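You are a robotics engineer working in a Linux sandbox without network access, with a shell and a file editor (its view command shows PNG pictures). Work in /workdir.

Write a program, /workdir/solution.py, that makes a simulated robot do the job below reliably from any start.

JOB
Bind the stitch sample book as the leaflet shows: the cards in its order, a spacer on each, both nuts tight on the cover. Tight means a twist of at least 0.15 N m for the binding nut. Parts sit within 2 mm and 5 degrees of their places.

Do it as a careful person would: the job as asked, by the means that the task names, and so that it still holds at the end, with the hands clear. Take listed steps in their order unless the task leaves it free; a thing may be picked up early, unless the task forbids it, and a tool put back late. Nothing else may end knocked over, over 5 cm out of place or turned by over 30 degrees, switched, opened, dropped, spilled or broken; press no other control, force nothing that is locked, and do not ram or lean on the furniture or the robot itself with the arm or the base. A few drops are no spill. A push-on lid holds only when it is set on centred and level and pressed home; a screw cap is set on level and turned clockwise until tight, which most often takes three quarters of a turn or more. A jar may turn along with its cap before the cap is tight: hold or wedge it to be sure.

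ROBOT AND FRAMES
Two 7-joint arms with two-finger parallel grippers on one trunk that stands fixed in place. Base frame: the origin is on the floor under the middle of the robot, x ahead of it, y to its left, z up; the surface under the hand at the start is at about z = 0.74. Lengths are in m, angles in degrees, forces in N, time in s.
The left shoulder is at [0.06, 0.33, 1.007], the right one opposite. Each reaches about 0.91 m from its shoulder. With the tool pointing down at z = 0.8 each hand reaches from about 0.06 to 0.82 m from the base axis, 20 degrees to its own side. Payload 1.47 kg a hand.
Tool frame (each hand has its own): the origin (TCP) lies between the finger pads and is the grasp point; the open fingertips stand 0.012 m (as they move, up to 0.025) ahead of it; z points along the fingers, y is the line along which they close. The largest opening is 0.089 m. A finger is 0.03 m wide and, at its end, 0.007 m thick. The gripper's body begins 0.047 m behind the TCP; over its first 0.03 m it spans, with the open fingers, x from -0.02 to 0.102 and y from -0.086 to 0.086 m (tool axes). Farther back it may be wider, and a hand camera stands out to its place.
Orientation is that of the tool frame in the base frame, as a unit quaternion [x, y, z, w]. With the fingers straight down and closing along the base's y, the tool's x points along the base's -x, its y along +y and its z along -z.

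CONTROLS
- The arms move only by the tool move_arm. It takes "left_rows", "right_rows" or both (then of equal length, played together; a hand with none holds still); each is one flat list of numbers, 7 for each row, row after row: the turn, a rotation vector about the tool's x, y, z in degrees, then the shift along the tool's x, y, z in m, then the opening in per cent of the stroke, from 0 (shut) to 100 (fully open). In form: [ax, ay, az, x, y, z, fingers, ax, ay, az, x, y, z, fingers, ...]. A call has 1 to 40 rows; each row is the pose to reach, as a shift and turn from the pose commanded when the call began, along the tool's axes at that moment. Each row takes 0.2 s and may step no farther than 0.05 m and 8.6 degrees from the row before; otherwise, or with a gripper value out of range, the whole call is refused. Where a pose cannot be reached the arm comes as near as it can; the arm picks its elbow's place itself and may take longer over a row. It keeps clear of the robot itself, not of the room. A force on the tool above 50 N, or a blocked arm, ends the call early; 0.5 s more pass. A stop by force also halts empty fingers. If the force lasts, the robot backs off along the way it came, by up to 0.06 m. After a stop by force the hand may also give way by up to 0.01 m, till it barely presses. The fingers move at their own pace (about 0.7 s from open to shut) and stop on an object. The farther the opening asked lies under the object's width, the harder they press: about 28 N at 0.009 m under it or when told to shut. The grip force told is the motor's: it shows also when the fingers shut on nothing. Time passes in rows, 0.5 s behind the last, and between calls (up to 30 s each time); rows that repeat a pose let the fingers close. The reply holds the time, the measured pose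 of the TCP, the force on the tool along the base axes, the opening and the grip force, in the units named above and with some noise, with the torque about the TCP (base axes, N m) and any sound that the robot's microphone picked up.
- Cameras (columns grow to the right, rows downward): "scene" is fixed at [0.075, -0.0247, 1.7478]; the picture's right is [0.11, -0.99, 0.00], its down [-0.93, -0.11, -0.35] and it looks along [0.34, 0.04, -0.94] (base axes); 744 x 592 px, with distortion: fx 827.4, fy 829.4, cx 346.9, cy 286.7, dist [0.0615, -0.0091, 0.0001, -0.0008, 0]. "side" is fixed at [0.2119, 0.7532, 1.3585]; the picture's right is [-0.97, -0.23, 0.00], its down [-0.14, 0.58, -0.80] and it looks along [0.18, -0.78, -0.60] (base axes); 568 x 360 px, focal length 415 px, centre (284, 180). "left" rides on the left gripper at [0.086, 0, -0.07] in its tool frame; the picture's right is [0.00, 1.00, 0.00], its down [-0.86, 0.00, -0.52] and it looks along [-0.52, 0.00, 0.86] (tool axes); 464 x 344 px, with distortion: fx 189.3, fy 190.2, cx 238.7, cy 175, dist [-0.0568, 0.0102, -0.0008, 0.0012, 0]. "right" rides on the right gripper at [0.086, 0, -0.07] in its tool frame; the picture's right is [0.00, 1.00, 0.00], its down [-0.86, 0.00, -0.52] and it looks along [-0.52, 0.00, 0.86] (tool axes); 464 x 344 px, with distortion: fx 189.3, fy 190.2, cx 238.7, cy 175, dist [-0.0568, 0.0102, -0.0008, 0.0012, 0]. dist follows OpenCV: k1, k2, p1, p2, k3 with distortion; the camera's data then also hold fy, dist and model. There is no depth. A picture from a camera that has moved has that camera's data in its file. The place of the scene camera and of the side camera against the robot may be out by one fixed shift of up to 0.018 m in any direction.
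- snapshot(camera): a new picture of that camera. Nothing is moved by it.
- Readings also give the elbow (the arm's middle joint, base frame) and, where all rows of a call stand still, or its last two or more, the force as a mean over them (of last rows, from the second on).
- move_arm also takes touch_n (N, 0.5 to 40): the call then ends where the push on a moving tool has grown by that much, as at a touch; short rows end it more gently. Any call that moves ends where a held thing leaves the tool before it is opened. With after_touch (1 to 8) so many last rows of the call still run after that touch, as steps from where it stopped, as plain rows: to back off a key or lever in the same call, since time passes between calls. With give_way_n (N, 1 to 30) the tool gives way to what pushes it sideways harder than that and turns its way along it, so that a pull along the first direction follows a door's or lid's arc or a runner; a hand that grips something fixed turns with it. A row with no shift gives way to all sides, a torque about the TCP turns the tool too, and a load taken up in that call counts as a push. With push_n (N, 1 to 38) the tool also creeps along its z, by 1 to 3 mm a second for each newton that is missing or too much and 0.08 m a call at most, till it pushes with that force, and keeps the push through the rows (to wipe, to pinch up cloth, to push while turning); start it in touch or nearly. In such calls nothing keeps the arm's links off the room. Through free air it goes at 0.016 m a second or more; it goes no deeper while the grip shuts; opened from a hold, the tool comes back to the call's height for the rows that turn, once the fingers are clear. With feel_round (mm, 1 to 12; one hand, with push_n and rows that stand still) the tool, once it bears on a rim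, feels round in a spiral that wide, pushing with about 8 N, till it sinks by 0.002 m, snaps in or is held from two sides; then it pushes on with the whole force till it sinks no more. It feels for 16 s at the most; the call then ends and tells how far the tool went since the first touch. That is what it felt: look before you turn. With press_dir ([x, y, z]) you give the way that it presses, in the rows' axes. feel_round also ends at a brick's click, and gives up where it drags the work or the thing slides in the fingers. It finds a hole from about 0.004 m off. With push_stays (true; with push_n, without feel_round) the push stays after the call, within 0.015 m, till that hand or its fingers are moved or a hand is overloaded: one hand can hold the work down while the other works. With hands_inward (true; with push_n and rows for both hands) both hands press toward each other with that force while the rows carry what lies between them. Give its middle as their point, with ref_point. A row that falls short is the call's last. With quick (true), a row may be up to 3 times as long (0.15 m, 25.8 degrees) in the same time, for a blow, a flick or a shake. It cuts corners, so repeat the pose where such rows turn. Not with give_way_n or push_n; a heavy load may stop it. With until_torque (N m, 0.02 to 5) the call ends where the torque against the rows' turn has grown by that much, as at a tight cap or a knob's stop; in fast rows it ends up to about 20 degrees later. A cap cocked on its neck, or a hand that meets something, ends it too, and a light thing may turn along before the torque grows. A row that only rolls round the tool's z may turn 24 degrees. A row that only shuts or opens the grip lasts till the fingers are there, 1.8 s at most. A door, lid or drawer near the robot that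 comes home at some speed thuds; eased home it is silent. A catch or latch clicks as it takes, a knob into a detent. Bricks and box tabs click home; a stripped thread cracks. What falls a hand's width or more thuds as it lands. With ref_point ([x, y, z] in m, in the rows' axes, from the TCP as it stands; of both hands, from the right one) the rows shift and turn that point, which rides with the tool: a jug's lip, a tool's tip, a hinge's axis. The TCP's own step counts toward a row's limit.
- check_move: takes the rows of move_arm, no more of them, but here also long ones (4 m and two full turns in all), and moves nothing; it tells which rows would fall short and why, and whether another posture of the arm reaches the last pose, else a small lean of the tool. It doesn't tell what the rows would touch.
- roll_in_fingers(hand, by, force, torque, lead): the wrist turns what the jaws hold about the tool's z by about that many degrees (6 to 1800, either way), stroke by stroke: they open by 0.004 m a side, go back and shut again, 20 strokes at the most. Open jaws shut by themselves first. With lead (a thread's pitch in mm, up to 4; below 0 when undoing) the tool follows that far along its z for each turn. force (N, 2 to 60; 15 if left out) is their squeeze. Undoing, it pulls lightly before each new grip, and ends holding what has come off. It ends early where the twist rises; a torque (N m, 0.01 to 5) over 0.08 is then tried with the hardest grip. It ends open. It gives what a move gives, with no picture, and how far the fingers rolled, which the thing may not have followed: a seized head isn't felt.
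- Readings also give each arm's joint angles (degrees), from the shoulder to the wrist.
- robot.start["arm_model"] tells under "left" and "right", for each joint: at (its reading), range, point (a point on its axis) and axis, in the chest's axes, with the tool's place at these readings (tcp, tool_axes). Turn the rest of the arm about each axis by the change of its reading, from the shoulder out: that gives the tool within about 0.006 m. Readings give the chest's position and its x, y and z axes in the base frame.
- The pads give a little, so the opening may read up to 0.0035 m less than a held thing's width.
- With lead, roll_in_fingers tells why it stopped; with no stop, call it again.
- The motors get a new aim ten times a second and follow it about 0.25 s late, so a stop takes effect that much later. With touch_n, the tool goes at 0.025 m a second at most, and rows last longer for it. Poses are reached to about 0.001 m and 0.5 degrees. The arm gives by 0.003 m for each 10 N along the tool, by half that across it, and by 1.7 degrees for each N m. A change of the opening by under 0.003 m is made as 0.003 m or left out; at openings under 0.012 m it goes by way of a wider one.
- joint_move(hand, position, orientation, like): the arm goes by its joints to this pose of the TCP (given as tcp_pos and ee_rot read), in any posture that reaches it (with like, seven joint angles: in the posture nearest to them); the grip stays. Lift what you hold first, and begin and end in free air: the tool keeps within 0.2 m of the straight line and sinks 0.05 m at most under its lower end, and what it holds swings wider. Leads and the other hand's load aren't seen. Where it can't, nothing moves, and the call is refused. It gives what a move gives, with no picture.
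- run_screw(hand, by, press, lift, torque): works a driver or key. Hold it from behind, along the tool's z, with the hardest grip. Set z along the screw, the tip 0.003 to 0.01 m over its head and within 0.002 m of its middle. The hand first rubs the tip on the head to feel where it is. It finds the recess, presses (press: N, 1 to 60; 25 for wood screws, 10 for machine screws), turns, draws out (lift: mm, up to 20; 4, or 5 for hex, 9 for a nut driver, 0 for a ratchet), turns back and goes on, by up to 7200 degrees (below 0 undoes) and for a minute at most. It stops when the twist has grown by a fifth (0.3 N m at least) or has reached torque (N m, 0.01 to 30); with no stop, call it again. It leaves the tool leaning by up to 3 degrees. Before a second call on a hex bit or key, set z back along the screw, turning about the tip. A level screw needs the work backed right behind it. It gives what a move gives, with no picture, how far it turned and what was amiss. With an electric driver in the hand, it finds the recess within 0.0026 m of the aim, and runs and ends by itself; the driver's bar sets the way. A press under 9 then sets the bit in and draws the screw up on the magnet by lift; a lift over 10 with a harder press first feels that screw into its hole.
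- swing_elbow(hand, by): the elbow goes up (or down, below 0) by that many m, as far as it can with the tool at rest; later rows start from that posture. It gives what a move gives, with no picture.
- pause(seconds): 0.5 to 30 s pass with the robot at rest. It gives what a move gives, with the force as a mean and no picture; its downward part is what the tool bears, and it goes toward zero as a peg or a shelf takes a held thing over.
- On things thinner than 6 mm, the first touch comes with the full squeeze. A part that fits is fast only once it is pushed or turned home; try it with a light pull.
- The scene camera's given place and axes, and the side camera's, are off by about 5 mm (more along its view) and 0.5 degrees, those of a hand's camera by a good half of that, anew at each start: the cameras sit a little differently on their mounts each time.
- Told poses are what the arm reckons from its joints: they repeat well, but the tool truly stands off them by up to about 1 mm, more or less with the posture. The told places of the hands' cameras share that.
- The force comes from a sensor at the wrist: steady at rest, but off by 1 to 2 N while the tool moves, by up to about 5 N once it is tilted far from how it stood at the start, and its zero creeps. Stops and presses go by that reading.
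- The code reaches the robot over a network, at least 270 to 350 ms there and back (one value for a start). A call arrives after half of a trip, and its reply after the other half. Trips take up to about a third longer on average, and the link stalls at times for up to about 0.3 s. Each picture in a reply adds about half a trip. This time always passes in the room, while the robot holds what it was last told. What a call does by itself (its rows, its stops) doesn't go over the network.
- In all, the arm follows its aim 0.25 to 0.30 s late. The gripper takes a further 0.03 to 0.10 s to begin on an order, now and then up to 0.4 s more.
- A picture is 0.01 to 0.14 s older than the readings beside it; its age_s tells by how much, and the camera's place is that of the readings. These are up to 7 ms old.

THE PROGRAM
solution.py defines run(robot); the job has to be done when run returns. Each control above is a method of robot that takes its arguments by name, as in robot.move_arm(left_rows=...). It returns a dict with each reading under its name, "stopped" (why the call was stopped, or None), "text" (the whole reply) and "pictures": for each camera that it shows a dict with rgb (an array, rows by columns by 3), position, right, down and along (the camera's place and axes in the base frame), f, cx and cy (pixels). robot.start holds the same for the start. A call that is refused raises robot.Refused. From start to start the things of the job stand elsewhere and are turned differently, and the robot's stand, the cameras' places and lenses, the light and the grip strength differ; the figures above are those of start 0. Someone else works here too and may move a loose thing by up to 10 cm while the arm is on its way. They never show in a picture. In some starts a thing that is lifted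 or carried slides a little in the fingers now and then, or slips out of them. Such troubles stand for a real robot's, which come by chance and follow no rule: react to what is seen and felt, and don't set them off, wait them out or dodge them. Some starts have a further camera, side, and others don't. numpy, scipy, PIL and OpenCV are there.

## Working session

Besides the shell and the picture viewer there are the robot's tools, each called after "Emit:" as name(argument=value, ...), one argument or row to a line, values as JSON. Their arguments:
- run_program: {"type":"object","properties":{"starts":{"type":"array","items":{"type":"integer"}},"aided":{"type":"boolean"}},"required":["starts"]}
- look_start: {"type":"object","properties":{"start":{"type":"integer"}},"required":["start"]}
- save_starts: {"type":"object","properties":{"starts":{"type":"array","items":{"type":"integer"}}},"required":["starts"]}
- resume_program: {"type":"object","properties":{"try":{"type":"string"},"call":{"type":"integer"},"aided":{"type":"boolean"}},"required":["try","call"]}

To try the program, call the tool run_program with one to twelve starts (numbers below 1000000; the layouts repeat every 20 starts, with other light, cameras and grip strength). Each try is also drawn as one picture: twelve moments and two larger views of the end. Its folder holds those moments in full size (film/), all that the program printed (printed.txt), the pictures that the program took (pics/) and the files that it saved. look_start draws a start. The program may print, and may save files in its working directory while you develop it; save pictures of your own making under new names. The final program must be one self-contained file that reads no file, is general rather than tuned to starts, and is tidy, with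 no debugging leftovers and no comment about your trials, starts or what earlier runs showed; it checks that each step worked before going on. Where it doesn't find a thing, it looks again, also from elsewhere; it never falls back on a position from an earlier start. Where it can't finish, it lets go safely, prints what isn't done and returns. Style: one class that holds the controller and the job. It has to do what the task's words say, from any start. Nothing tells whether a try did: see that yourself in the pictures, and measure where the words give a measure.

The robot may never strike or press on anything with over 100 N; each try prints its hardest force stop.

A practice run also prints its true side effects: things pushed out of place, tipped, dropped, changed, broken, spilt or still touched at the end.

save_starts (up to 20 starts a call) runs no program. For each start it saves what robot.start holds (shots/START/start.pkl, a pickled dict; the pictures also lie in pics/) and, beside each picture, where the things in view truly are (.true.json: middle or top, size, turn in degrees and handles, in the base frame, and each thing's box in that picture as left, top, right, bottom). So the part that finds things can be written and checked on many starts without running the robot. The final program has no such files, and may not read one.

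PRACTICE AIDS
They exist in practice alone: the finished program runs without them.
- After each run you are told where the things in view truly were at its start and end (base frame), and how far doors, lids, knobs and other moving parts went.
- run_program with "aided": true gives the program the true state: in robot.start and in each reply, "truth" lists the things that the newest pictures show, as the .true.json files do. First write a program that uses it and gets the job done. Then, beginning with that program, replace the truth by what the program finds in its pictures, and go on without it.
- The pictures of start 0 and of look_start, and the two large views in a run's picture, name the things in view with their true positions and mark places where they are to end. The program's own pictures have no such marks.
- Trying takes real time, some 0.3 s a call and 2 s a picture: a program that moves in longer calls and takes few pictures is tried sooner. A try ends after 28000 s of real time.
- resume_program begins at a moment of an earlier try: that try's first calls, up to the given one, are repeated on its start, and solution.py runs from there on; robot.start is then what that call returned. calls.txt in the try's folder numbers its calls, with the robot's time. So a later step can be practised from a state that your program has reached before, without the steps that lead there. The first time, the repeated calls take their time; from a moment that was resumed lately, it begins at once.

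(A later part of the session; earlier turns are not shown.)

View /workdir/v/a.png

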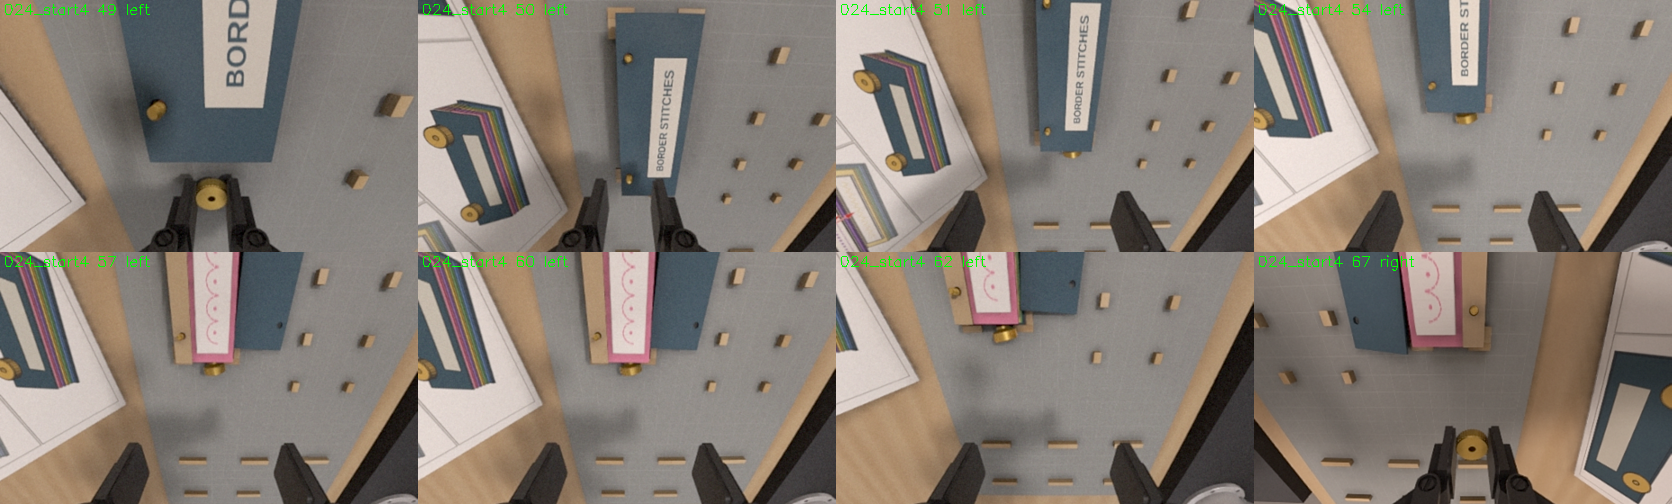

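```bash
cd /workdir; cat runs/024_start2/printed.txt | tail -4; awk '/STAGE stacked/{c=1} c' runs/024_start2/trace.txt | awk '/ PIC /{p=$3} !/^   #/{if ($0 ~ /^(weight|stroke|UNW|jig)/) next; print "p"p" "$0}' | cut -c1-150 | head -150
```

```text
Stopped because the job was taking too long. Not done: the second nut, trying the first nut again.
wall 3826.6456139087677 epoch 1798175456.7035625
p STAGE stacked 856.3 1349 379
p76 survey card 1 ()
p76 survey nut 3 ()
p76 plan (right False True -0.1476 AS [0.4 15.6 13.4 | -33.36 -32.56 -86.90])
p79 survey card 1 ()
p79 survey nut 3 ()
p79 plan (left False True -0.1362 A [1.3 14.7 12.2 | -31.17 34.16 80.57])
p82 survey card 1 ()
p82 survey nut 3 ((0.49 [669.6 116.1 753.6 | 31.19 33.74 67.97] 43))
p82 plan (left True True -0.473 A [-3.0 14.7 12.0 | -29.46 -36.04 -74.55])
p82 aside [-120.0 42.1 13.9 | -2.86 27.91 166.62]
p85 survey card 1 ()
p85 survey nut 3 ((0.57 [611.1 28.3 760.3 | 0.00 -0.09 0.00] 0))
p85 plan (right False False 0.5135  [-0.0 0.0 17.9 | -0.00 -0.00 90.00])
p88 survey card 1 ()
p88 survey nut 3 ((0.7 [398.3 -256.6 760.1 | -0.03 -0.01 0.00] 0))
p88 plan (right True False 0.1656  [0.0 0.0 17.9 | -0.00 -0.00 90.00])
p89 hole 10.975788
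p89 nut [-1.7 0.3 0.0 | 0.00 0.00 0.00]
p90 hole 10.019821
p90 nut [-0.0 0.0 0.0 | 0.00 0.00 -0.00]
p90 post [1.5 0.3 0.0 | 0.00 0.00 0.00]
p90 on tip -0.0004732
p90 nut height 0.8 True
p93 survey card 1 ()
p93 survey nut 3 ((0.81 [611.6 29.2 760.3 | -0.12 -0.06 0.00] 0))
p93 plan (right True False 0.4473  [0.0 0.0 17.9 | -0.00 -0.00 90.00])
p94 hole 10.770146
p94 nut [-1.0 0.3 0.0 | 0.00 0.00 0.00]
p94 DROPPING 21 t1053
p94 INJECTED drop at row 5 of 6
p95 nut False
p98 survey card 1 ()
p98 survey nut 3 ((0.48 [593.1 -98.1 794.5 | -0.03 -0.06 0.00] 0))
p98 plan (right True True -13.64 A [0.0 -0.0 17.9 | 0.07 0.02 90.00])
p98 aside [120.0 0.0 10.0 | -0.00 -0.06 -0.00]
p101 survey card 1 ()
p101 survey nut 3 ((0.66 [572.0 -209.7 747.4 | 179.67 0.00 0.54] 0))
p101 plan (right True True -0.6745 A [0.1 0.1 -25.9 | -126.94 126.94 -0.02])
p101 aside [120.0 -0.1 -2.8 | 179.18 0.13 0.42]
p104 survey card 1 ()
p104 survey nut 3 ((0.64 [572.6 -209.0 747.7 | 179.80 0.00 0.25] 0))
p104 plan (right True True -0.6739 A [0.1 0.1 -25.9 | -127.10 127.10 0.05])
p104 aside [120.0 -0.0 -2.9 | 179.59 0.00 0.25]
p107 survey card 1 ()
p107 survey nut 3 ((0.61 [572.6 -209.9 747.8 | 179.64 0.00 0.32] 0))
p107 plan (right True True -0.6741 A [0.1 0.1 -25.9 | -127.00 127.00 0.18])
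p107 aside [120.0 -0.1 -2.7 | 178.79 -0.12 0.44]
p110 survey card 1 ()
p110 survey nut 3 ((0.7 [572.6 -209.8 747.7 | 179.58 0.00 0.30] 0))
p110 plan (right True True -0.6741 A [0.1 0.2 -25.9 | -126.97 126.97 0.26])
p110 aside [120.0 -0.2 -2.6 | 178.51 0.26 0.30]
p113 survey card 1 ()
p113 survey nut 3 ((0.64 [572.4 -208.5 747.8 | 179.66 0.00 0.23] 0))
p113 plan (right True True -0.674 A [0.1 0.1 -25.9 | -127.04 127.04 0.21])
p113 aside [120.0 -0.1 -2.8 | 179.32 0.00 0.23]
p116 survey card 1 ()
p116 survey nut 3 ((0.58 [572.4 -209.3 756.8 | 0.04 -0.00 0.00] 0))
p116 plan (right True False 0.3245  [0.0 0.0 17.9 | -0.00 -0.00 90.00])
p117 hole 11.051643
p117 nut [-1.1 0.4 0.0 | -0.00 0.00 0.00]
p118 hole 10.636311
p118 nut [-0.0 0.0 0.0 | -0.00 -0.00 -0.00]
p118 post [0.3 0.7 0.0 | 0.00 0.00 0.00]
p118 on tip 0.1988
p119 hole 10.528221
p119 nut [-0.1 -0.1 0.0 | 0.00 0.00 0.00]
p119 post [0.4 0.6 0.0 | 0.00 0.00 0.00]
p119 on tip -0.2012
p120 hole 9.765856
p120 nut [-0.4 -0.1 -0.0 | 0.00 -0.00 -0.00]
p120 post [0.3 0.7 0.0 | 0.00 0.00 0.00]
p120 on tip -0.5012
p121 hole 10.157938
p121 nut [0.0 0.0 0.0 | -0.00 -0.00 -0.00]
p121 post [0.4 0.6 0.0 | 0.00 0.00 0.00]
p121 on tip -0.5012
p122 hole 9.755006
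p122 nut [0.0 -0.1 0.0 | 0.00 -0.00 -0.00]
p122 post [0.5 0.7 0.0 | 0.00 0.00 0.00]
p122 on tip -0.7012
p123 hole 9.81987
p123 nut [-0.0 0.0 0.0 | -0.00 0.00 -0.00]
p123 post [0.7 0.6 0.0 | 0.00 0.00 0.00]
p123 on tip -0.6012
p123 aside [-120.0 0.0 10.0 | -0.00 -0.00 90.00]
p126 survey card 1 ()
p126 survey nut 3 ((0.69 [573.1 29.9 758.5 | 0.05 -0.00 0.00] 0))
p126 plan (right True False 0.4176  [0.0 0.0 17.9 | -0.00 -0.00 90.00])
p127 hole 10.007928
p127 nut [-0.8 0.4 0.0 | 0.00 -0.00 0.00]
p128 hole 9.789772
p128 nut [0.0 0.0 0.0 | 0.00 0.00 -0.00]
p128 post [0.5 0.7 0.0 | 0.00 0.00 0.00]
p128 on tip 0.2998
p131 survey card 1 ()
p131 survey nut 3 ((0.64 [594.2 -38.8 794.8 | 0.20 -0.05 0.00] 0))
p131 plan (right True True -13.61 A [0.0 0.1 17.9 | -0.12 0.20 90.00])
p131 nut height 0.4 False
p134 survey card 1 ()
p134 survey nut 3 ((0.65 [594.2 -37.9 794.6 | 0.03 -0.03 0.00] 0))
p134 plan (right True True -13.61 A [0.0 0.0 17.9 | 0.00 0.05 90.00])
p134 nut height 0.5 False
p137 survey card 1 ()
p137 survey nut 3 ((0.62 [594.5 -37.7 794.9 | 0.17 -0.05 0.00] 0))
p137 plan (right True True -13.61 A [0.0 0.1 17.9 | -0.10 0.18 90.00])
p137 nut height 0.5 False
p137 aside [-120.0 0.0 10.0 | -0.00 -0.00 90.00]
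p140 survey card 1 ()
p140 survey nut 3 ((0.68 [574.8 30.8 758.8 | -0.04 -0.05 0.00] 0))
p140 plan (right True False 0.4195  [-0.0 0.0 17.9 | -0.00 -0.00 90.00])
p141 hole 10.822111
p141 nut [-1.1 0.4 -0.0 | -0.00 -0.00 -0.00]
p142 hole 10.418278
p142 nut [-0.0 0.0 0.0 | 0.00 -0.00 -0.00]
p142 post [1.9 1.7 0.0 | 0.00 0.00 0.00]
p142 on tip 0.2008
p143 hole 10.2979765
p143 nut [-0.1 -0.1 0.0 | 0.00 -0.00 -0.00]
p143 post [1.8 1.6 0.0 | 0.00 0.00 0.00]
p143 on tip 0.1008
p144 hole 10.316502
p144 nut [0.0 -0.0 0.0 | -0.00 0.00 -0.00]
p144 post [2.0 2.0 0.0 | 0.00 0.00 0.00]
p144 on tip 0.0008321
p145 hole 10.308281
p145 nut [-0.1 -0.2 0.0 | -0.00 0.00 -0.00]
p145 post [1.8 1.7 0.0 | 0.00 0.00 0.00]
p145 on tip -0.09917
p146 hole 9.883383
p146 nut [-0.0 0.1 0.0 | -0.00 0.00 -0.00]
p146 post [2.0 1.8 0.0 | 0.00 0.00 0.00]
p146 on tip -0.2992
p147 hole 9.947388
p147 nut [0.0 -0.0 0.0 | 0.00 0.00 0.00]
p147 post [1.9 1.7 0.0 | 0.00 0.00 0.00]
p147 on tip -0.1992
p147 aside [-120.0 0.0 10.0 | -0.00 -0.00 90.00]
p150 survey card 1 ()
p150 survey nut 3 ((0.64 [573.1 30.6 757.2 | 0.11 -0.02 0.00] 0))
p150 plan (right True False 0.418  [0.0 0.0 17.9 | -0.00 -0.00 90.00])
p151 hole 10.344488
p151 nut [-1.2 0.3 0.0 | -0.00 0.00 -0.00]
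p152 hole 10.041367
p152 nut [0.0 0.0 0.0 | -0.00 -0.00 0.00]
p152 post [1.8 1.7 0.0 | 0.00 0.00 0.00]
p152 on tip 0.1008
p153 hole 9.693298
p153 nut [-0.0 -0.1 0.0 | -0.00 0.00 -0.00]
p153 post [1.8 1.8 0.0 | 0.00 0.00 0.00]
```

```bash
cd /workdir; python3 dev/pp.py 4 0.9 024_start2:94 024_start2:96 024_start2:99 024_start2:100 024_start2:101 024_start2:117 024_start2:124 024_start2:127; cat src/b_find.py; grep -n "NUT\b\|NUT_\|KNOB\|PILOT" src/a_vision.py
```

```text
# ---------------------------------------------------------------- finding things

def peaks(score, floor, radius, count):
    """The rows and columns of the highest peaks that stand this many cells apart."""
    highest = cv2.dilate(score, np.ones((2 * radius + 1,) * 2, np.uint8))
    rows, columns = np.nonzero((score >= highest) & (score > floor))
    order = np.argsort(-score[rows, columns])[:count]
    return zip(rows[order], columns[order])


def askew(first, second):
    """The angle between the lengths of two flat parts."""
    return np.arccos(min(1.0, abs(first[:3, 0] @ second[:3, 0]))) / DEG


def in_line(first, second, across, degrees):
    """Whether two flat parts' poses differ by little more than a shift along their length."""
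    x, y, _ = carried(inverse(levelled(first)), second[:3, 3])
    return abs(x) < 0.06 and abs(y) < across and askew(first, second) < degrees


def distinct(fits, same):
    kept = []
    for found in sorted(fits, key=lambda found: -found.support):
        if not any(same(other.pose, found.pose) for other in kept):
            kept.append(found)
    return kept


def sweep(view, shape, sketch, centre, radius, count, least=0.2):
    """Level poses round a place, best first, at which the picture shows an outline like this sketch of a shape."""
    cell, border = 0.002, 45
    offsets = steps(radius + shape.length / 2, cell)
    rgb, free = rectify(view, shift(*centre), offsets, offsets)
    maps = np.pad(edge_maps(rgb, free, 3, shape.colour), ((0, 0), (border, border), (border, border)))
    score, yaws = np.zeros(free.shape, np.float32), np.zeros(free.shape)
    for yaw in range(0, 180, 3):
        corners = np.round(carried(turn('z', yaw), sketch[:, :3])[:, :2] / cell).astype(int) + border
        total = np.zeros_like(score)
        for direction, (column, row) in zip(direction_bin(carried(turn('z', yaw), sketch[:, 3:])), corners):
            total += maps[direction, row:row + len(offsets), column:column + len(offsets)]
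        yaws[total > score] = yaw
        score = np.maximum(score, total)
    score *= np.maximum(*np.abs(np.meshgrid(offsets, offsets))) <= radius
    spots = [SimpleNamespace(support=score[row, column],
                             pose=shift(*centre) @ shift(offsets[column], offsets[row]) @ turn('z', yaws[row, column]))
             for row, column in peaks(score / len(sketch), least, 3, 4 * count)]
    return [spot.pose for spot in distinct(spots, lambda *poses: in_line(*poses, 0.005, 7))[:count]]


def shade(view, found):
    """The log colour of a card's or cover's face against its own white, or None."""
    face, white = (colour_at(view, carried(found.pose, points)) for points in (found.shape.face, found.shape.white))
    return None if face is None or white is None else face - white


def looks_right(view, found):
    """Whether the colours at a flat part's fitted pose suit its shape."""
    face = colour_at(view, carried(found.pose, found.shape.face))
    if face is None:
        return False
    if found.shape is SPACER:
        return np.linalg.norm(tint(face) - TAN) < 0.3
    if found.shape is BACK:
        around = colour_at(view, carried(found.pose, patch(steps(48, 8), (-38, 38))))
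        pixels = project(view, carried(found.pose, BACK.face))
        plain = np.log(np.maximum(sample(view.rgb, pixels[visible(view, pixels)]).mean(1), 1)).std() < 0.25
        return around is not None and plain and face[0] < around[0] - 0.25
    against = shade(view, found)
    if against is None:
        return False
    if found.shape is COVER:
        return against.mean() < -0.6 and tint(against).max() < 0
    return against.max() < 0.25 and np.linalg.norm(tint(against)) > 0.2


def tilted_fit(views, shape, pose):
    """Fits a flat part that the first view shows near a level pose, however high and tilted it lies."""
    chance, count = np.random.default_rng(0), 3000
    changes = chance.normal(0, (10, 3, 0, 7, 7, 3), (count, 6))
    changes[::3, 3] = chance.uniform(-1, 1, count // 3) * (90 if shape is SPACER else 50)
    poses = changed(np.array([slid(views[0], pose, pose[2, 3] + rise * MM) for rise in chance.triangular(-14, -4, 40, count)]),
                    changes)
    if shape is not SPACER:
        poses[::2] = poses[::2] @ turn('z', 180)
    for spread, reach in ((5, 1), (5, 0.7), (3, 0.5), (3, 0.35), (3, 0.2)):
        poses = likeliest(views, shape, poses, 24, spread)
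        changes = chance.normal(0, (8, 3, 4, 24 if shape is SPACER else 8, 4, 2), (720, 6))
        poses = np.concatenate([poses, changed(np.tile(poses, (30, 1, 1)), reach * changes)])
    found = best(fit(views, shape, guess, (3, 3, 3, 6, 3, 2)) for guess in likeliest(views, shape, poses, 8)[::7])
    if shape is SPACER and found.pose[2, 2] < 0:
        found.pose = found.pose @ shift(z=-shape.height) @ turn('x', 180)
    return found


def level_fit(view, shape, pose):
    if shape is BACK:       # it is sought before the camera's distance is known well
        guesses = [variations(slid(view, pose, pose[2, 3] + rise * MM), steps(9, 1.5), steps(6, 1.5)) for rise in steps(18, 3)]
        pose = likeliest([view], shape, np.concatenate(guesses), 1)[0]
    options = []
    for half in (0,) if shape.white is None else (0, 180):
        guess = likeliest([view], shape, variations(pose @ turn('z', half), steps(5, 1), steps(4, 1), yaw=steps(1.5, 1.5)), 1, 1)[0]
        options.append(fit([view], shape, guess, (3, 3, 4, 0.5, 0.5, 2), reaches=(2, 1.5, 1, 0.8)))
    return best(option for option in options if looks_right(view, option))


def find_flat(views, shape, centre, radius, count, tilted=False):
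    """The flat parts of a shape that lie within a radius of a place, best first; level ones only, unless asked."""
    fits = []
    for first, view in enumerate(views):
        for pose in sweep(view, shape, STRIP_SKETCH if shape is SPACER else PLATE_SKETCH, centre, radius, count):
            if any(found.support > 0.85 and apart(slid(view, found.pose, centre[2]), pose) < 0.006 for found in fits):
                continue
            found = tilted_fit(views[first:] + views[:first], shape, pose) if tilted else level_fit(view, shape, pose)
            if found and found.support > (0.73 if shape is not BACK and not tilted else 0.6) and looks_right(view, found):
                found.tint = tint(shade(view, found)) if shape is CARD else None
                fits.append(found)
    return distinct(fits, lambda *poses: in_line(*poses, 0.008, 8))


def find_standing(view, centre, radius):
    """Rough poses of spacers that stand on a long edge: tan lines with nothing tan beside them or past their ends."""
    surroundings = ([patch(steps(60, 12), (y,)) for y in (-14, 14)]
                    + [patch((x - 4, x, x + 4), (-2, 0, 2)) for x in (-92, 92)])
    for pose in sweep(view, SPACER, LINE_SKETCH, centre, radius, 40, 0.6):
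        colours = [colour_at(view, carried(pose, points)) for points in surroundings]
        if all(colour is not None and np.linalg.norm(tint(colour) - TAN) > 0.15 for colour in colours):
            yield SimpleNamespace(shape=SPACER, pose=pose @ turn('x', 90), support=0.5, tint=None)


def brass_only(view):
    """The view with brass shown white and all else black."""
    rgb = cv2.GaussianBlur(view.rgb, (0, 0), 0.7)
    glare = np.clip((rgb.max(-1) - 180) / 50, 0, 1)
    brass = np.clip((tint(np.log(rgb + 4))[..., 1] + 0.3 * glare - 0.42) / 0.2, 0, 1) * np.clip(rgb[..., 0] / 25 - 1, 0, 1)
    return SimpleNamespace(**{**vars(view), 'rgb': np.dstack([100 * brass.astype(np.float32)] * 3), 'maps': {}})


def brass_spots(brass, centre, radius, count):
    """Places, best first, where there is a round spot of brass of a nut's size."""
    cell = 0.0015
    offsets = steps(radius, cell)
    rgb, free = rectify(brass, shift(*centre), offsets, offsets)
    amount, free = rgb[..., 0] / 100, free.astype(np.float32)
    x, y = np.meshgrid(steps(0.024, cell), steps(0.024, cell))
    distance, sector = np.hypot(x, y), np.floor(np.arctan2(y, x) / (np.pi / 4)) % 8

    def mean(mask):
        kernel = mask.astype(np.float32)
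        return cv2.filter2D(amount * free, -1, kernel) / np.maximum(cv2.filter2D(free, -1, kernel), 0.6 * mask.sum())

    around = np.sort([mean((distance > 0.018) & (distance < 0.024) & (sector == k)) for k in range(8)], 0)[-3]
    score = (mean(distance < 0.012) - around).astype(np.float32)
    return [shift(*centre) @ shift(offsets[column], offsets[row]) for row, column in peaks(score, 0.25, 8, count)]


def brass_share(views, pose):
    """The share of a nut's outline that has more brass just inside it than just outside."""
    falls = []
    for view in views:
        _, pixels, across = seen_edges(view, NUT, NUT.edges, pose, view.camera)
        pairs = np.stack([pixels + step * sharpness(view, pose) * across for step in (-3, 3)], 1)[:len(NUT_RIM)]
        level = brass_level(np.maximum(sample(view.rgb, pairs), 0), np.full(len(pairs), True))
        falls += list((level[:, 0] - level[:, 1])[visible(view, pairs).all(1)])
    return np.clip(np.array(falls) / 0.25, 0, 1).sum() / max(len(falls), 16)


def find_nuts(views, centre, radius, count, rises=(0,)):
    """The nuts within a radius of a place, best first; rises (mm) are heights to try against the place's."""
    brass, fits = [brass_only(view) for view in views], []
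    for view in brass:
        for spot in brass_spots(view, centre, radius, count):
            if any(apart(slid(view, found.pose @ KNOB, centre[2]), spot) < 0.01 for found in fits):
                continue
            middles = np.concatenate([variations(slid(view, spot, centre[2] + rise * MM), steps(3, 1.5), steps(3, 1.5))
                                      for rise in rises])
            middles = likeliest(brass, NUT, middles @ inverse(KNOB), 40) @ KNOB
            options = []
            for tilt, ways, sway, handicap in NUT_LIES[:None if len(views) > 1 else 2]:
                guesses = np.concatenate([middles @ turn('z', way * 360 / ways) @ turn('x', tilt) @ inverse(KNOB)
                                          for way in range(ways)])
                found = best(fit(views, NUT, guess, (2, 2, 2, 1, sway, 0), reaches=(2, 1.5, 1, 0.8))
                             for guess in likeliest(brass, NUT, guesses, 3, 1))
                found.support -= handicap
                options.append(found)
            found = best(options)
            found.options, found.share = options, brass_share(views, found.pose)  # DEV
            if found.support > (0.48 if len(views) == 1 else 0.36) and brass_share(views, found.pose) > 0.95:
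                found.tint = None
                fits.append(found)
    return distinct(fits, lambda *poses: apart(*poses) < 0.015)


def posts_side(views, poses):
    """Above zero where the posts stand on the +y side of the back cover's pose in each view, else below."""
    evidence = 0.0
    for (view, book), side, x in itertools.product(zip(views, poses), (1, -1), (50, -50)):
        post, left, right = (colour_at(view, carried(book, box((x + dx,), (side * 20 + dy,), np.arange(24, 40, 2)) * MM))
                             for dx, dy in ((0, 0), (6, 6), (-6, -6)))
        if post is not None and left is not None and right is not None:
            evidence += side * max(0.0, tint(post)[1] - max(tint(left)[1], tint(right)[1]))
    return evidence


def find_post(view, guess):
    """The pose of a post's tip, seen from straight above against the dark cover, or None."""
    offsets = steps(0.006, 0.00025)
    rgb, free = rectify(view, guess @ shift(z=-PILOT), offsets, offsets)
    brass = rgb[..., 0] - rgb[..., 2]
    low, high = np.percentile(brass, (30, 97))
    weight = np.clip((brass - low) / (high - low + 1e-6) * 2.5 - 0.5, 0, 1)
    if not free.all() or high - low < 15 or not 8 < weight.sum() * 0.25 ** 2 < 45:
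        return None
    return guess @ shift(weight.sum(0) @ offsets / weight.sum(), weight.sum(1) @ offsets / weight.sum())


def find_hole(view, guess):
    """The pose of a nut's top by its dark hole, which lies in a guess's plane and near its x axis, or None."""
    xs, ys = steps(0.012, 0.00025), steps(0.007, 0.00025)
    light, (x, y) = rectify(view, guess, xs, ys)[0].sum(-1) + 12, np.meshgrid(xs, ys)
    dip = cv2.GaussianBlur(np.log(light), (0, 0), 12) - cv2.GaussianBlur(np.log(light), (0, 0), 5)
    deepest = np.argmax(dip * (np.abs(x) < 0.007) * (np.abs(y) < 0.003))
    distance = np.hypot(x - x.flat[deepest], y - y.flat[deepest])
    weight = np.clip(0.75 - light / np.median(light[(distance > 0.004) & (distance < 0.006)]), 0, 1) * (distance < 0.0038)
    note('hole', weight.sum() * 0.25 ** 2)  # DEV
    if not 1.2 < weight.sum() * 0.25 ** 2 < 14:
        return None
    return guess @ shift(np.average(x, weights=weight), np.average(y, weights=weight))


def find_leaflet(view, foot):
    """Fits the leaflet, which stands on the table somewhere near a pose for the middle of its foot."""
    guesses = variations(foot, steps(240, 8), steps(96, 6), yaw=steps(24, 2)) @ LEAFLET_SLOPE
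    fits = []
    for rough in likeliest([view], LEAFLET, guesses, 6, 7):
        near = variations(rough @ inverse(LEAFLET_SLOPE), steps(9, 3), steps(9, 3), steps(6, 3), yaw=steps(2, 1))
        fits.append(fit([view], LEAFLET, likeliest([view], LEAFLET, near @ LEAFLET_SLOPE, 1)[0], (4, 4, 4, 1, 1, 1)))
    return best(fits)


def read_order(view, leaflet, tints):
    """The cards' tints in the order of the leaflet's steps 2 to 6, or None where that isn't plain."""
    strength, counts = np.linalg.norm(tints, axis=1), []
    for step in range(1, SAMPLES + 1):
        left, bottom = -201 + 100.5 * (step % 4), 186 - 89 * (step // 4)
        rgb, free = rectify(view, leaflet, (left + np.arange(4, 97, 0.7)) * MM, (bottom + np.arange(22, 68, 0.7)) * MM)
        if free.mean() < 0.9:
            return None
        colours = np.log(rgb[free] + 4)
        paper = np.median(colours[colours.sum(1) >= np.percentile(colours.sum(1), 80)], 0)
        seen = tint(colours - paper)
        along = seen @ tints.T / strength
        off_hue = np.arccos(np.clip(along / (np.linalg.norm(seen, axis=1, keepdims=True) + 1e-9), -1, 1)) / DEG
        counts.append((np.clip(along / strength - 0.3, 0, 0.7) ** 2 * np.exp(-(off_hue / 16) ** 2)).sum(0))
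    shares = np.array(counts) / (np.sum(counts, 0) + 1e-9)
    panels, cards = linear_sum_assignment(-np.log(shares + 1e-3))
    note('shares', np.round(shares[:, cards], 2).tolist())  # DEV
    return tints[cards] if (shares.argmax(0)[cards] == panels).all() else None
26:PILOT = 0.003               # the unthreaded length at a post's tip
180:NUT_RIM, NUT_HOLE = ring(0, 0, 12, 36, hole=False), ring(0, 0, 2.3)
181:NUT = make_shape('nut', (24, 24, 13), [NUT_RIM, NUT_HOLE])
182:NUT_PROFILE = np.array([(11.7, -0.3), (11.9, -7.5), (6.3, -13)]) * MM     # radius and height of its outer corners
183:KNOB = shift(z=-0.004)      # the middle of its knurled part
185:NUT_LIES = ((0, 1, 1, 0), (42, 16, 8, 0.03), (90, 24, 8, 0.03), (180, 1, 1, 0.12))
335:    sight = unit(eye - KNOB[:3, 3])
337:    normals = NUT_RIM[:, 3:4] * first + NUT_RIM[:, 4:5] * np.cross(sight, first)
339:    corners = NUT_PROFILE[(np.stack([np.linalg.norm(level, axis=-1), normals[..., 2]], -1) @ NUT_PROFILE.T).argmax(-1)]
351:    if shape is NUT:
352:        rim = slice(len(NUT_RIM))
392:    if shape is NUT:
393:        edge_on = (np.arange(len(points)) >= len(NUT_RIM)) & (abs(unit(eye)[2]) < 0.5)
405:    if shape is NUT:
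406:        shine = brass_level(profile, np.flatnonzero(shown) < len(NUT_RIM)) * profile.mean((1, 2))[:, None]
```

View /workdir/v/a.png

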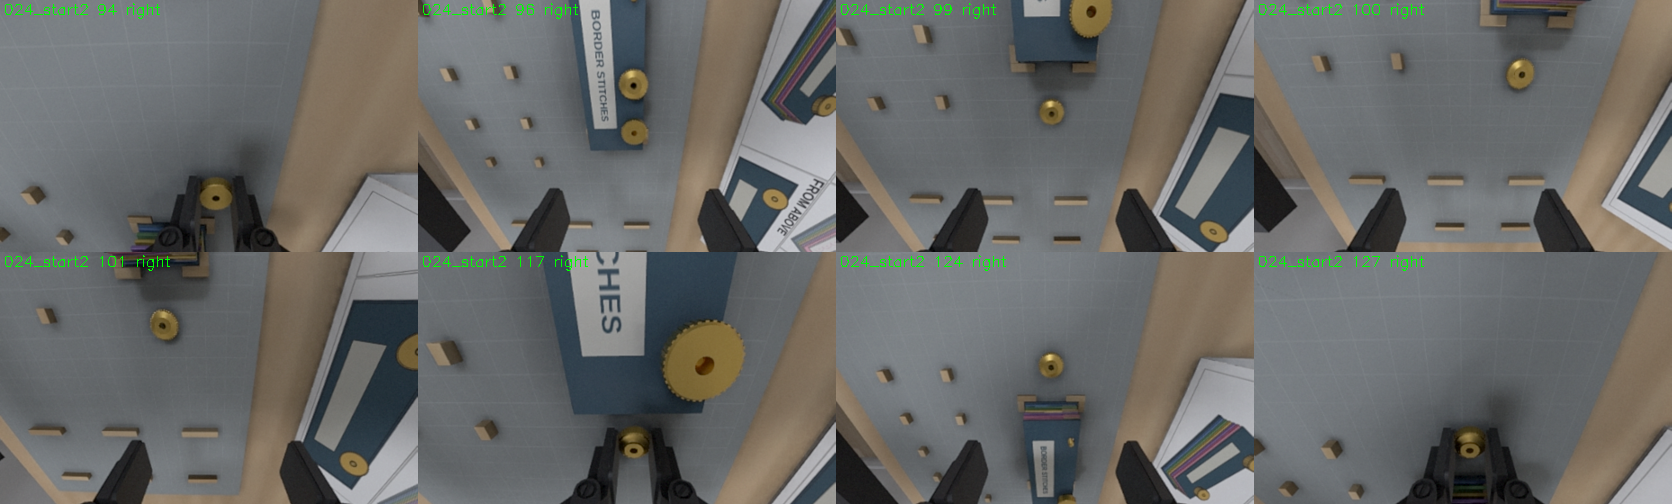

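```bash
cd /workdir; cp -r src src_v5; cat dev/t6.py; cat dev/n9.py; cat dev/ed.py; cat src/z_dev.py; sed -n 1,215p src/a_vision.py
```

```text
exec(open('dev/z1.py').read().split("if __name__")[0])
def setup(run,stage='ready'):
    b=Binder.__new__(Binder); vars(b).update(pickle.load(open(f'runs/{run}/state_{stage}.pkl','rb')))
    for part in b.loose: part.shape=next(s for s in (CARD,COVER,SPACER,NUT) if s.name==part.shape.name)
    return b,load(run)
def views_of(b,L,ids):
    out=[]
    for i in ids:
        t,c,r,last=L[i];b.readings=last
        if c in HANDS: b.hand=c;b.book=b.arm.book;b.arm.aim=b.measured(c)
        out.append(b.view_of(c,r['pictures'][c]))
    return out
def show(fs): return ' '.join('%.2f(%.1f,%.1f,%.1f,t%d,%s)'%(f.support,*f.pose[:3,3]*1e3,tilt_of(f.pose),'S' if getattr(f,'stray',0) else '') for f in fs)
def showplan(p): return (p.hand,round(p.cost,2),'A'*bool(p.awkward)+'S'*bool(p.shallow)+'B'*bool(p.blocked),p6(inverse(p.part.pose)@p.pose@DOWN))
exec(open('dev/z1.py').read().split("if __name__")[0])
run=sys.argv[1]; ids=[int(x) for x in sys.argv[2].split(',')]; place=np.array([float(x) for x in sys.argv[3].split(',')])
b=binder(run);L=load(run);views=[]
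for i in ids:
    t,c,r,last=L[i];b.readings=last;b.hand=c;b.book=b.arm.book
    views.append(b.view_of(c,r['pictures'][c]))
brass=[brass_only(v) for v in views]
centre=(*place[:2],b.book[2,3]+.006);rises=range(-9,43,3)
ims=[];allf=[]
for view in brass:
    for spot in brass_spots(view,centre,.13,4):
        middles = np.concatenate([variations(slid(view, spot, centre[2] + rise * MM), steps(3, 1.5), steps(3, 1.5)) for rise in rises])
        middles = likeliest(brass, NUT, middles @ inverse(KNOB), 40) @ KNOB
        options=[]
        for tilt, ways, sway, handicap in NUT_LIES:
            guesses = np.concatenate([middles @ turn('z', way * 360 / ways) @ turn('x', tilt) @ inverse(KNOB) for way in range(ways)])
            found = best(fit(views, NUT, guess, (2, 2, 2, 1, sway, 0), reaches=(2, 1.5, 1, 0.8)) for guess in likeliest(brass, NUT, guesses, 3, 1))
            found.support-=handicap;options.append(found)
        f=best(options);allf.append(f)
        print(p6(spot)[:2],[(round(o.support,2),round(brass_share(views,o.pose),2)) for o in options],p6(f.pose@KNOB)[:3],round(tilt_of(f.pose)))
near=[f for f in allf if np.linalg.norm(f.pose[:2,3]-place[:2])<.03]
for v,bv in zip(views,brass):
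    px=project(v,np.array(place));crop=(max(0,px[0]-45),px[0]+45,max(0,px[1]-45),px[1]+45)
    ims+= [draw(v,near[:1],4,crop),draw(bv,[],4,crop)]
sheet(ims[::2]+ims[1::2],3)
class Ed:
    def __init__(s,p): s.p=p; s.s=open(p).read()
    def rep(s,a,b,n=1):
        assert s.s.count(a)==n,(s.s.count(a),a)
        s.s=s.s.replace(a,b)
    def block(s,start,end,new):
        i=s.s.index(start);j=s.s.index(end,i)
        s.s=s.s[:i]+new+s.s[j:]
    def save(s): open(s.p,'w').write(s.s)


import pickle, time, traceback
T0 = time.time()
LOG = []
OUT = []
real_print = print


def print(*a):
    OUT.append(' '.join(str(x) for x in a))


np.set_printoptions(precision=2, suppress=True, linewidth=200)


def fmt(x):
    if isinstance(x, np.ndarray) and x.shape == (6,):
        return '[%.1f %.1f %.1f | %.2f %.2f %.2f]' % (*(x[:3] * 1e3), *(x[3:] / DEG))
    if isinstance(x, (list, tuple)):
        return '(' + ' '.join(fmt(y) for y in x) + ')'
    if isinstance(x, float):
        return '%.4g' % x
    return str(x)


def note(tag, *a):
    if tag == 'play':
        s, n, e, o, astray = a
        r = s.readings
        extra = [l for l in r['text'].split('\n') if not l.startswith(('left_', 'right_', 'chest', 'clock', 'stopped', 'left joints', 'right joints'))]
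        print('   #%d t%.0f w%.0f %s n%d %s y%.0f j%.0f e%s F%s Tz%.2f g%.1f/%.0f %s %s %s %s' % (
            CALLS[0], r['clock'], time.time() - T0, s.hand[0], n, fmt(tuple(s.reading('tcp_pos'))), yaw_of(s.arm.aim), s.wrist(s.hand), fmt(e),
            fmt(s.reading('wrist_force')), s.reading('ft_torque')[2], s.reading('finger_gap') * 1e3, s.reading('grip_force'),
            o or '', 'ASTRAY' if astray else '', (r['stopped'] or '').replace('the force on the tool changed by as much as was asked','TOUCH').split('; the commanded')[0][:110], [x[:150] for x in extra if x] or ''))
    else:
        print(tag, *[fmt(x) for x in a])


def stage(name, binder):
    print('STAGE', name, binder.readings['clock'], round(time.time() - T0), CALLS[0])
    state = {k: v for k, v in vars(binder).items() if k != 'robot'}
    pickle.dump(state, open('state_%s.pkl' % name, 'wb'))
    if name == STOP_AT:
        raise RuntimeError('dev stop')


CALLS = [0]
DROP = []
make = Binder


class Spy:
    def __init__(self, robot):
        self._r, self.start, self.Refused, self.last = robot, robot.start, robot.Refused, robot.start

    def __getattr__(self, name):
        def call(**k):
            CALLS[0] += 1
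            drop = name == 'move_arm' and DROP and DROP.pop()
            if drop:
                key = next(x for x in k if x.endswith('_rows'))
                rows = np.array(k[key]).reshape(-1, 7)
                at = int(drop * len(rows))
                rows[at:, 6] += 17
                k[key] = rows[:at + 3].ravel().tolist()
                print('INJECTED drop at row', at, 'of', len(rows))
            r = getattr(self._r, name)(**k)
            if drop:
                r['stopped'] = 'the held thing left the tool'
            if name == 'snapshot':
                print('   #%d PIC %d %s' % (CALLS[0], len(LOG), k['camera']))
                LOG.append((len(LOG), k['camera'], dict(r), dict(self.last)))
            else:
                self.last = r
            return r
        return call


def run(robot):
    try:
        make(Spy(robot)).run()
    except Exception:
        print(traceback.format_exc())
    print('wall', time.time() - T0, 'epoch', T0)
    pickle.dump(LOG, open('log.pkl', 'wb'))
    open('trace.txt', 'w').write('\n'.join(OUT) + '\n')
    real_print('\n'.join((l[-500:] if l.startswith('Trace') else l[:160]) for l in OUT if l.startswith(('Stopped', 'The book', 'Traceback', 'wall', 'EXP'))))
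"""Binds the stitch sample book: cards and spacers onto the posts, then the cover and two nuts.

Poses are 4x4 matrices. A part's frame lies in the middle of its top face, with x along its
length and y toward its holes. The book's frame is that of the back cover.
"""
import contextlib
import itertools
from types import SimpleNamespace

import cv2
import numpy as np
from scipy.optimize import linear_sum_assignment
from scipy.spatial.distance import cdist
from scipy.spatial.transform import Rotation

MM = 0.001
DEG = np.pi / 180

TABLE_GUESS = 0.74          # the table's height, until a finger has felt the back cover
BOARD_DEPTH = 0.003         # the board's top lies this far under the back cover's top
TABLE_DEPTH = 0.009         # and the table this far
REST_HEIGHT = 0.009         # the top of a flat part on its rests stands this far over it
POST_HEIGHT = 0.041         # and the posts' tips this far
POSTS = (0.05, -0.05)       # where they stand along the book
BOARD = ((-0.38, -0.235), (0.38, 0.085))    # the board's corners in the book's frame
PILOT = 0.003               # the unthreaded length at a post's tip
PITCH = 0.0008
SAMPLES = 5
TIGHT = 0.26                # N m; the job asks for 0.15 at least
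STROKE = 0.0888             # the fingers' full opening
PATIENCE = 2200             # s; after this long the job is given up


# ---------------------------------------------------------------- poses

def frame(rotation=np.eye(3), position=(0, 0, 0)):
    pose = np.eye(4)
    pose[:3, :3], pose[:3, 3] = rotation, position
    return pose


def shift(x=0.0, y=0.0, z=0.0):
    return frame(position=(x, y, z))


def turn(axis, degrees):
    return frame(Rotation.from_euler(axis, degrees, degrees=True).as_matrix())


def twist(vector):
    """The pose of a shift (m) and a rotation vector (rad)."""
    return frame(Rotation.from_rotvec(vector[3:6]).as_matrix(), vector[:3])


def untwist(pose):
    return np.concatenate([pose[:3, 3], Rotation.from_matrix(pose[:3, :3]).as_rotvec()])


def inverse(pose):
    return np.linalg.inv(pose)


def carried(pose, points):
    return np.asarray(points) @ pose[:3, :3].T + pose[:3, 3]


def yaw_of(pose):
    return np.arctan2(pose[1, 0], pose[0, 0]) / DEG


def tilt_of(pose):
    return np.arccos(min(1.0, abs(pose[2, 2]))) / DEG


def levelled(pose):
    return shift(*pose[:3, 3]) @ turn('z', yaw_of(pose))


def headed(pose, direction):
    """The pose turned about its own z until its x lies as near as it can to a direction."""
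    x, y, _ = direction @ pose[:3, :3]
    return pose @ turn('z', np.arctan2(y, x) / DEG)


def at_height(pose, z):
    return shift(z=z - pose[2, 3]) @ pose


def wrapped(degrees):
    return (degrees + 180) % 360 - 180


def apart(first, second):
    """The level distance between two poses."""
    return float(np.linalg.norm(first[:2, 3] - second[:2, 3]))


def changed(poses, changes):
    """Poses after shifts (mm) and turns (degrees) along their own axes, a row of six numbers each."""
    moves = np.tile(np.eye(4), (len(changes), 1, 1))
    moves[:, :3, :3] = Rotation.from_rotvec(changes[:, 3:] * DEG).as_matrix()
    moves[:, :3, 3] = changes[:, :3] * MM
    return poses @ moves


def variations(pose, x=(0,), y=(0,), z=(0,), roll=(0,), pitch=(0,), yaw=(0,)):
    """The pose with every mix of these changes."""
    return changed(pose, np.array(list(itertools.product(x, y, z, roll, pitch, yaw)), float))


def steps(limit, step):
    count = int(round(limit / step))
    return np.arange(-count, count + 1) * step


def box(xs, ys, zs):
    return np.array(list(itertools.product(xs, ys, zs)), float)


# ---------------------------------------------------------------- shapes
# Measures are given in mm. An edge point is a row of six numbers: its place, and the
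# direction that leads off its face.

def segment(start, end, outward, z=0.0, spacing=3.0):
    start, end = np.array(start, float), np.array(end, float)
    length = np.linalg.norm(end - start)
    along = np.linspace(2, length - 2, max(2, int(length / spacing))) / length
    return np.array([[*(start + share * (end - start)) * MM, z * MM, *outward, 0] for share in along])


def outline(x0, x1, y0, y1, z=0.0, spacing=3.0):
    return np.vstack([segment((x0, y0), (x1, y0), (0, -1), z, spacing),
                      segment((x0, y1), (x1, y1), (0, 1), z, spacing),
                      segment((x0, y0), (x0, y1), (-1, 0), z, spacing / 2),
                      segment((x1, y0), (x1, y1), (1, 0), z, spacing / 2)])


def ring(x, y, radius, count=16, hole=True):
    angles = np.arange(count) * 2 * np.pi / count
    spokes = np.column_stack([np.cos(angles), np.sin(angles), np.zeros(count)])
    return np.hstack([((x, y, 0) + radius * spokes) * MM, -spokes if hole else spokes])


def patch(xs, ys, z=0.0):
    return box(xs, ys, [z]) * MM


def slab(length, width, x=0, y=0, z=0):
    """Points all over a level rectangle."""
    xs, ys = (np.linspace(-size / 2, size / 2, int(size / 3) + 2) for size in (length, width))
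    return patch(xs + x, ys + y, z)


def mirrored(edges):
    return np.vstack([edges * (sx, sy, 1, sx, sy, 1) for sx in (1, -1) for sy in (1, -1)])


def make_shape(name, size, edges, spine=0, face=None, white=None, colour=None, raised=(), rests=()):
    """spine: where along y the holes lie. face, white: points of its own colour and of its label.
    colour: its tint. raised, rests: slabs that stand on it, and those that it is laid out on."""
    length, width, height = np.array(size) * MM
    return SimpleNamespace(name=name, length=length, width=width, height=height, edges=np.vstack(edges),
                           spine=spine * MM, face=face, white=white, colour=colour,
                           top=np.vstack([slab(*size[:2]), *raised]), rests=rests)


TAN = np.array([0.15, 0.28])    # a spacer's tint
HOLES = [ring(-50, 20, 3), ring(50, 20, 3)]
BARS = [slab(8, 44, x, 0, -3) for x in (-40, 40)]
CARD = make_shape('card', (150, 56, 3), [outline(-75, 75, -28, 28), outline(-66, 66, -23, 7, 2.8), *HOLES], 20,
                  face=patch(steps(40, 8), (15, 19, 23)), white=patch((-62, -60, 60, 62), steps(9, 3) - 8, 2.8),
                  raised=[slab(132, 30, 0, -8, 2.8)], rests=BARS)
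COVER = make_shape('front cover', (150, 56, 3), [outline(-75, 75, -28, 28), outline(-50, 50, -20, 2, 0.2), *HOLES], 20,
                   face=patch(steps(40, 8), (10, 16, 22)), white=patch(steps(45, 9), (-17, -1)), rests=BARS)
SPACER = make_shape('spacer', (150, 16, 3), [outline(-75, 75, -8, 8), ring(-50, 0, 3), ring(50, 0, 3)],
                    face=patch((-66, -60, -36, -24, -12, 0, 12, 24, 36, 60, 66), (-3, 0, 3)), colour=TAN,
                    rests=[slab(8, 12, x, 0, -3) for x in (-35, 35)])
LAYERS = [CARD, SPACER] * SAMPLES + [COVER]
STACK_HEIGHT = sum(shape.height for shape in LAYERS)
NUT_RIM, NUT_HOLE = ring(0, 0, 12, 36, hole=False), ring(0, 0, 2.3)
NUT = make_shape('nut', (24, 24, 13), [NUT_RIM, NUT_HOLE])
NUT_PROFILE = np.array([(11.7, -0.3), (11.9, -7.5), (6.3, -13)]) * MM     # radius and height of its outer corners
KNOB = shift(z=-0.004)      # the middle of its knurled part
# How a nut can lie: its tilt, the headings to try, how far its heading may sway, and a handicap for rarer ways.
NUT_LIES = ((0, 1, 1, 0), (42, 16, 8, 0.03), (90, 24, 8, 0.03), (180, 1, 1, 0.12))
JIG = make_shape('jig', (170, 76, 3), [mirrored(np.vstack([
    segment((85, 17), (85, 38), (1, 0), 0, 1.5), segment((64, 38), (85, 38), (0, 1), 0, 1.5)]))],
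    raised=[slab(5, 5, x / MM, 20, POST_HEIGHT / MM) for x in POSTS])
BACK = make_shape('back cover', (154, 60, 3),
                  [segment((-62, side * 30), (62, side * 30), (0, side)) for side in (1, -1)]
                  + [segment((side * 77, -15), (side * 77, 15), (side, 0), 0, 1.5) for side in (1, -1)] + [JIG.edges], 20,
                  face=patch(steps(64, 8), (-12, -4, 4, 12)))
LEAFLET = make_shape('leaflet', (420, 306, 0), [outline(-210, 210, 0, 306, 0, 16), outline(16, 186, 12, 79, 0, 8),
                                                outline(46, 157, 23, 48, 0, 8)])
LEAFLET_SLOPE = turn('x', 60)
PLATE_SKETCH = outline(-75.5, 75.5, -28.5, 28.5, 0, 8)
STRIP_SKETCH = np.vstack([outline(-75, 75, -8, 8, 0, 8), ring(-50, 0, 3, 4), ring(50, 0, 3, 4)])
LINE_SKETCH = outline(-75, 75, -2.5, 2.5, 0, 8)


def body(shape, pose, margin=0.0, depth=None):
    x, y = shape.length / 2 + margin, shape.width / 2 + margin
    return carried(pose, box((-x, x), (-y, y), (0, -(shape.height if depth is None else depth))))


def fingertip(gap):
    """How far the fingertips stand ahead of the TCP at an opening."""
    return float(np.sqrt(0.0564 ** 2 - (gap / 2 - 0.0087) ** 2) - 0.0314)


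# ---------------------------------------------------------------- pictures

def make_view(picture):
    axes = Rotation.from_matrix(np.column_stack([picture['right'], picture['down'], picture['along']]))
    rgb = np.asarray(picture['rgb'], np.float32)
```

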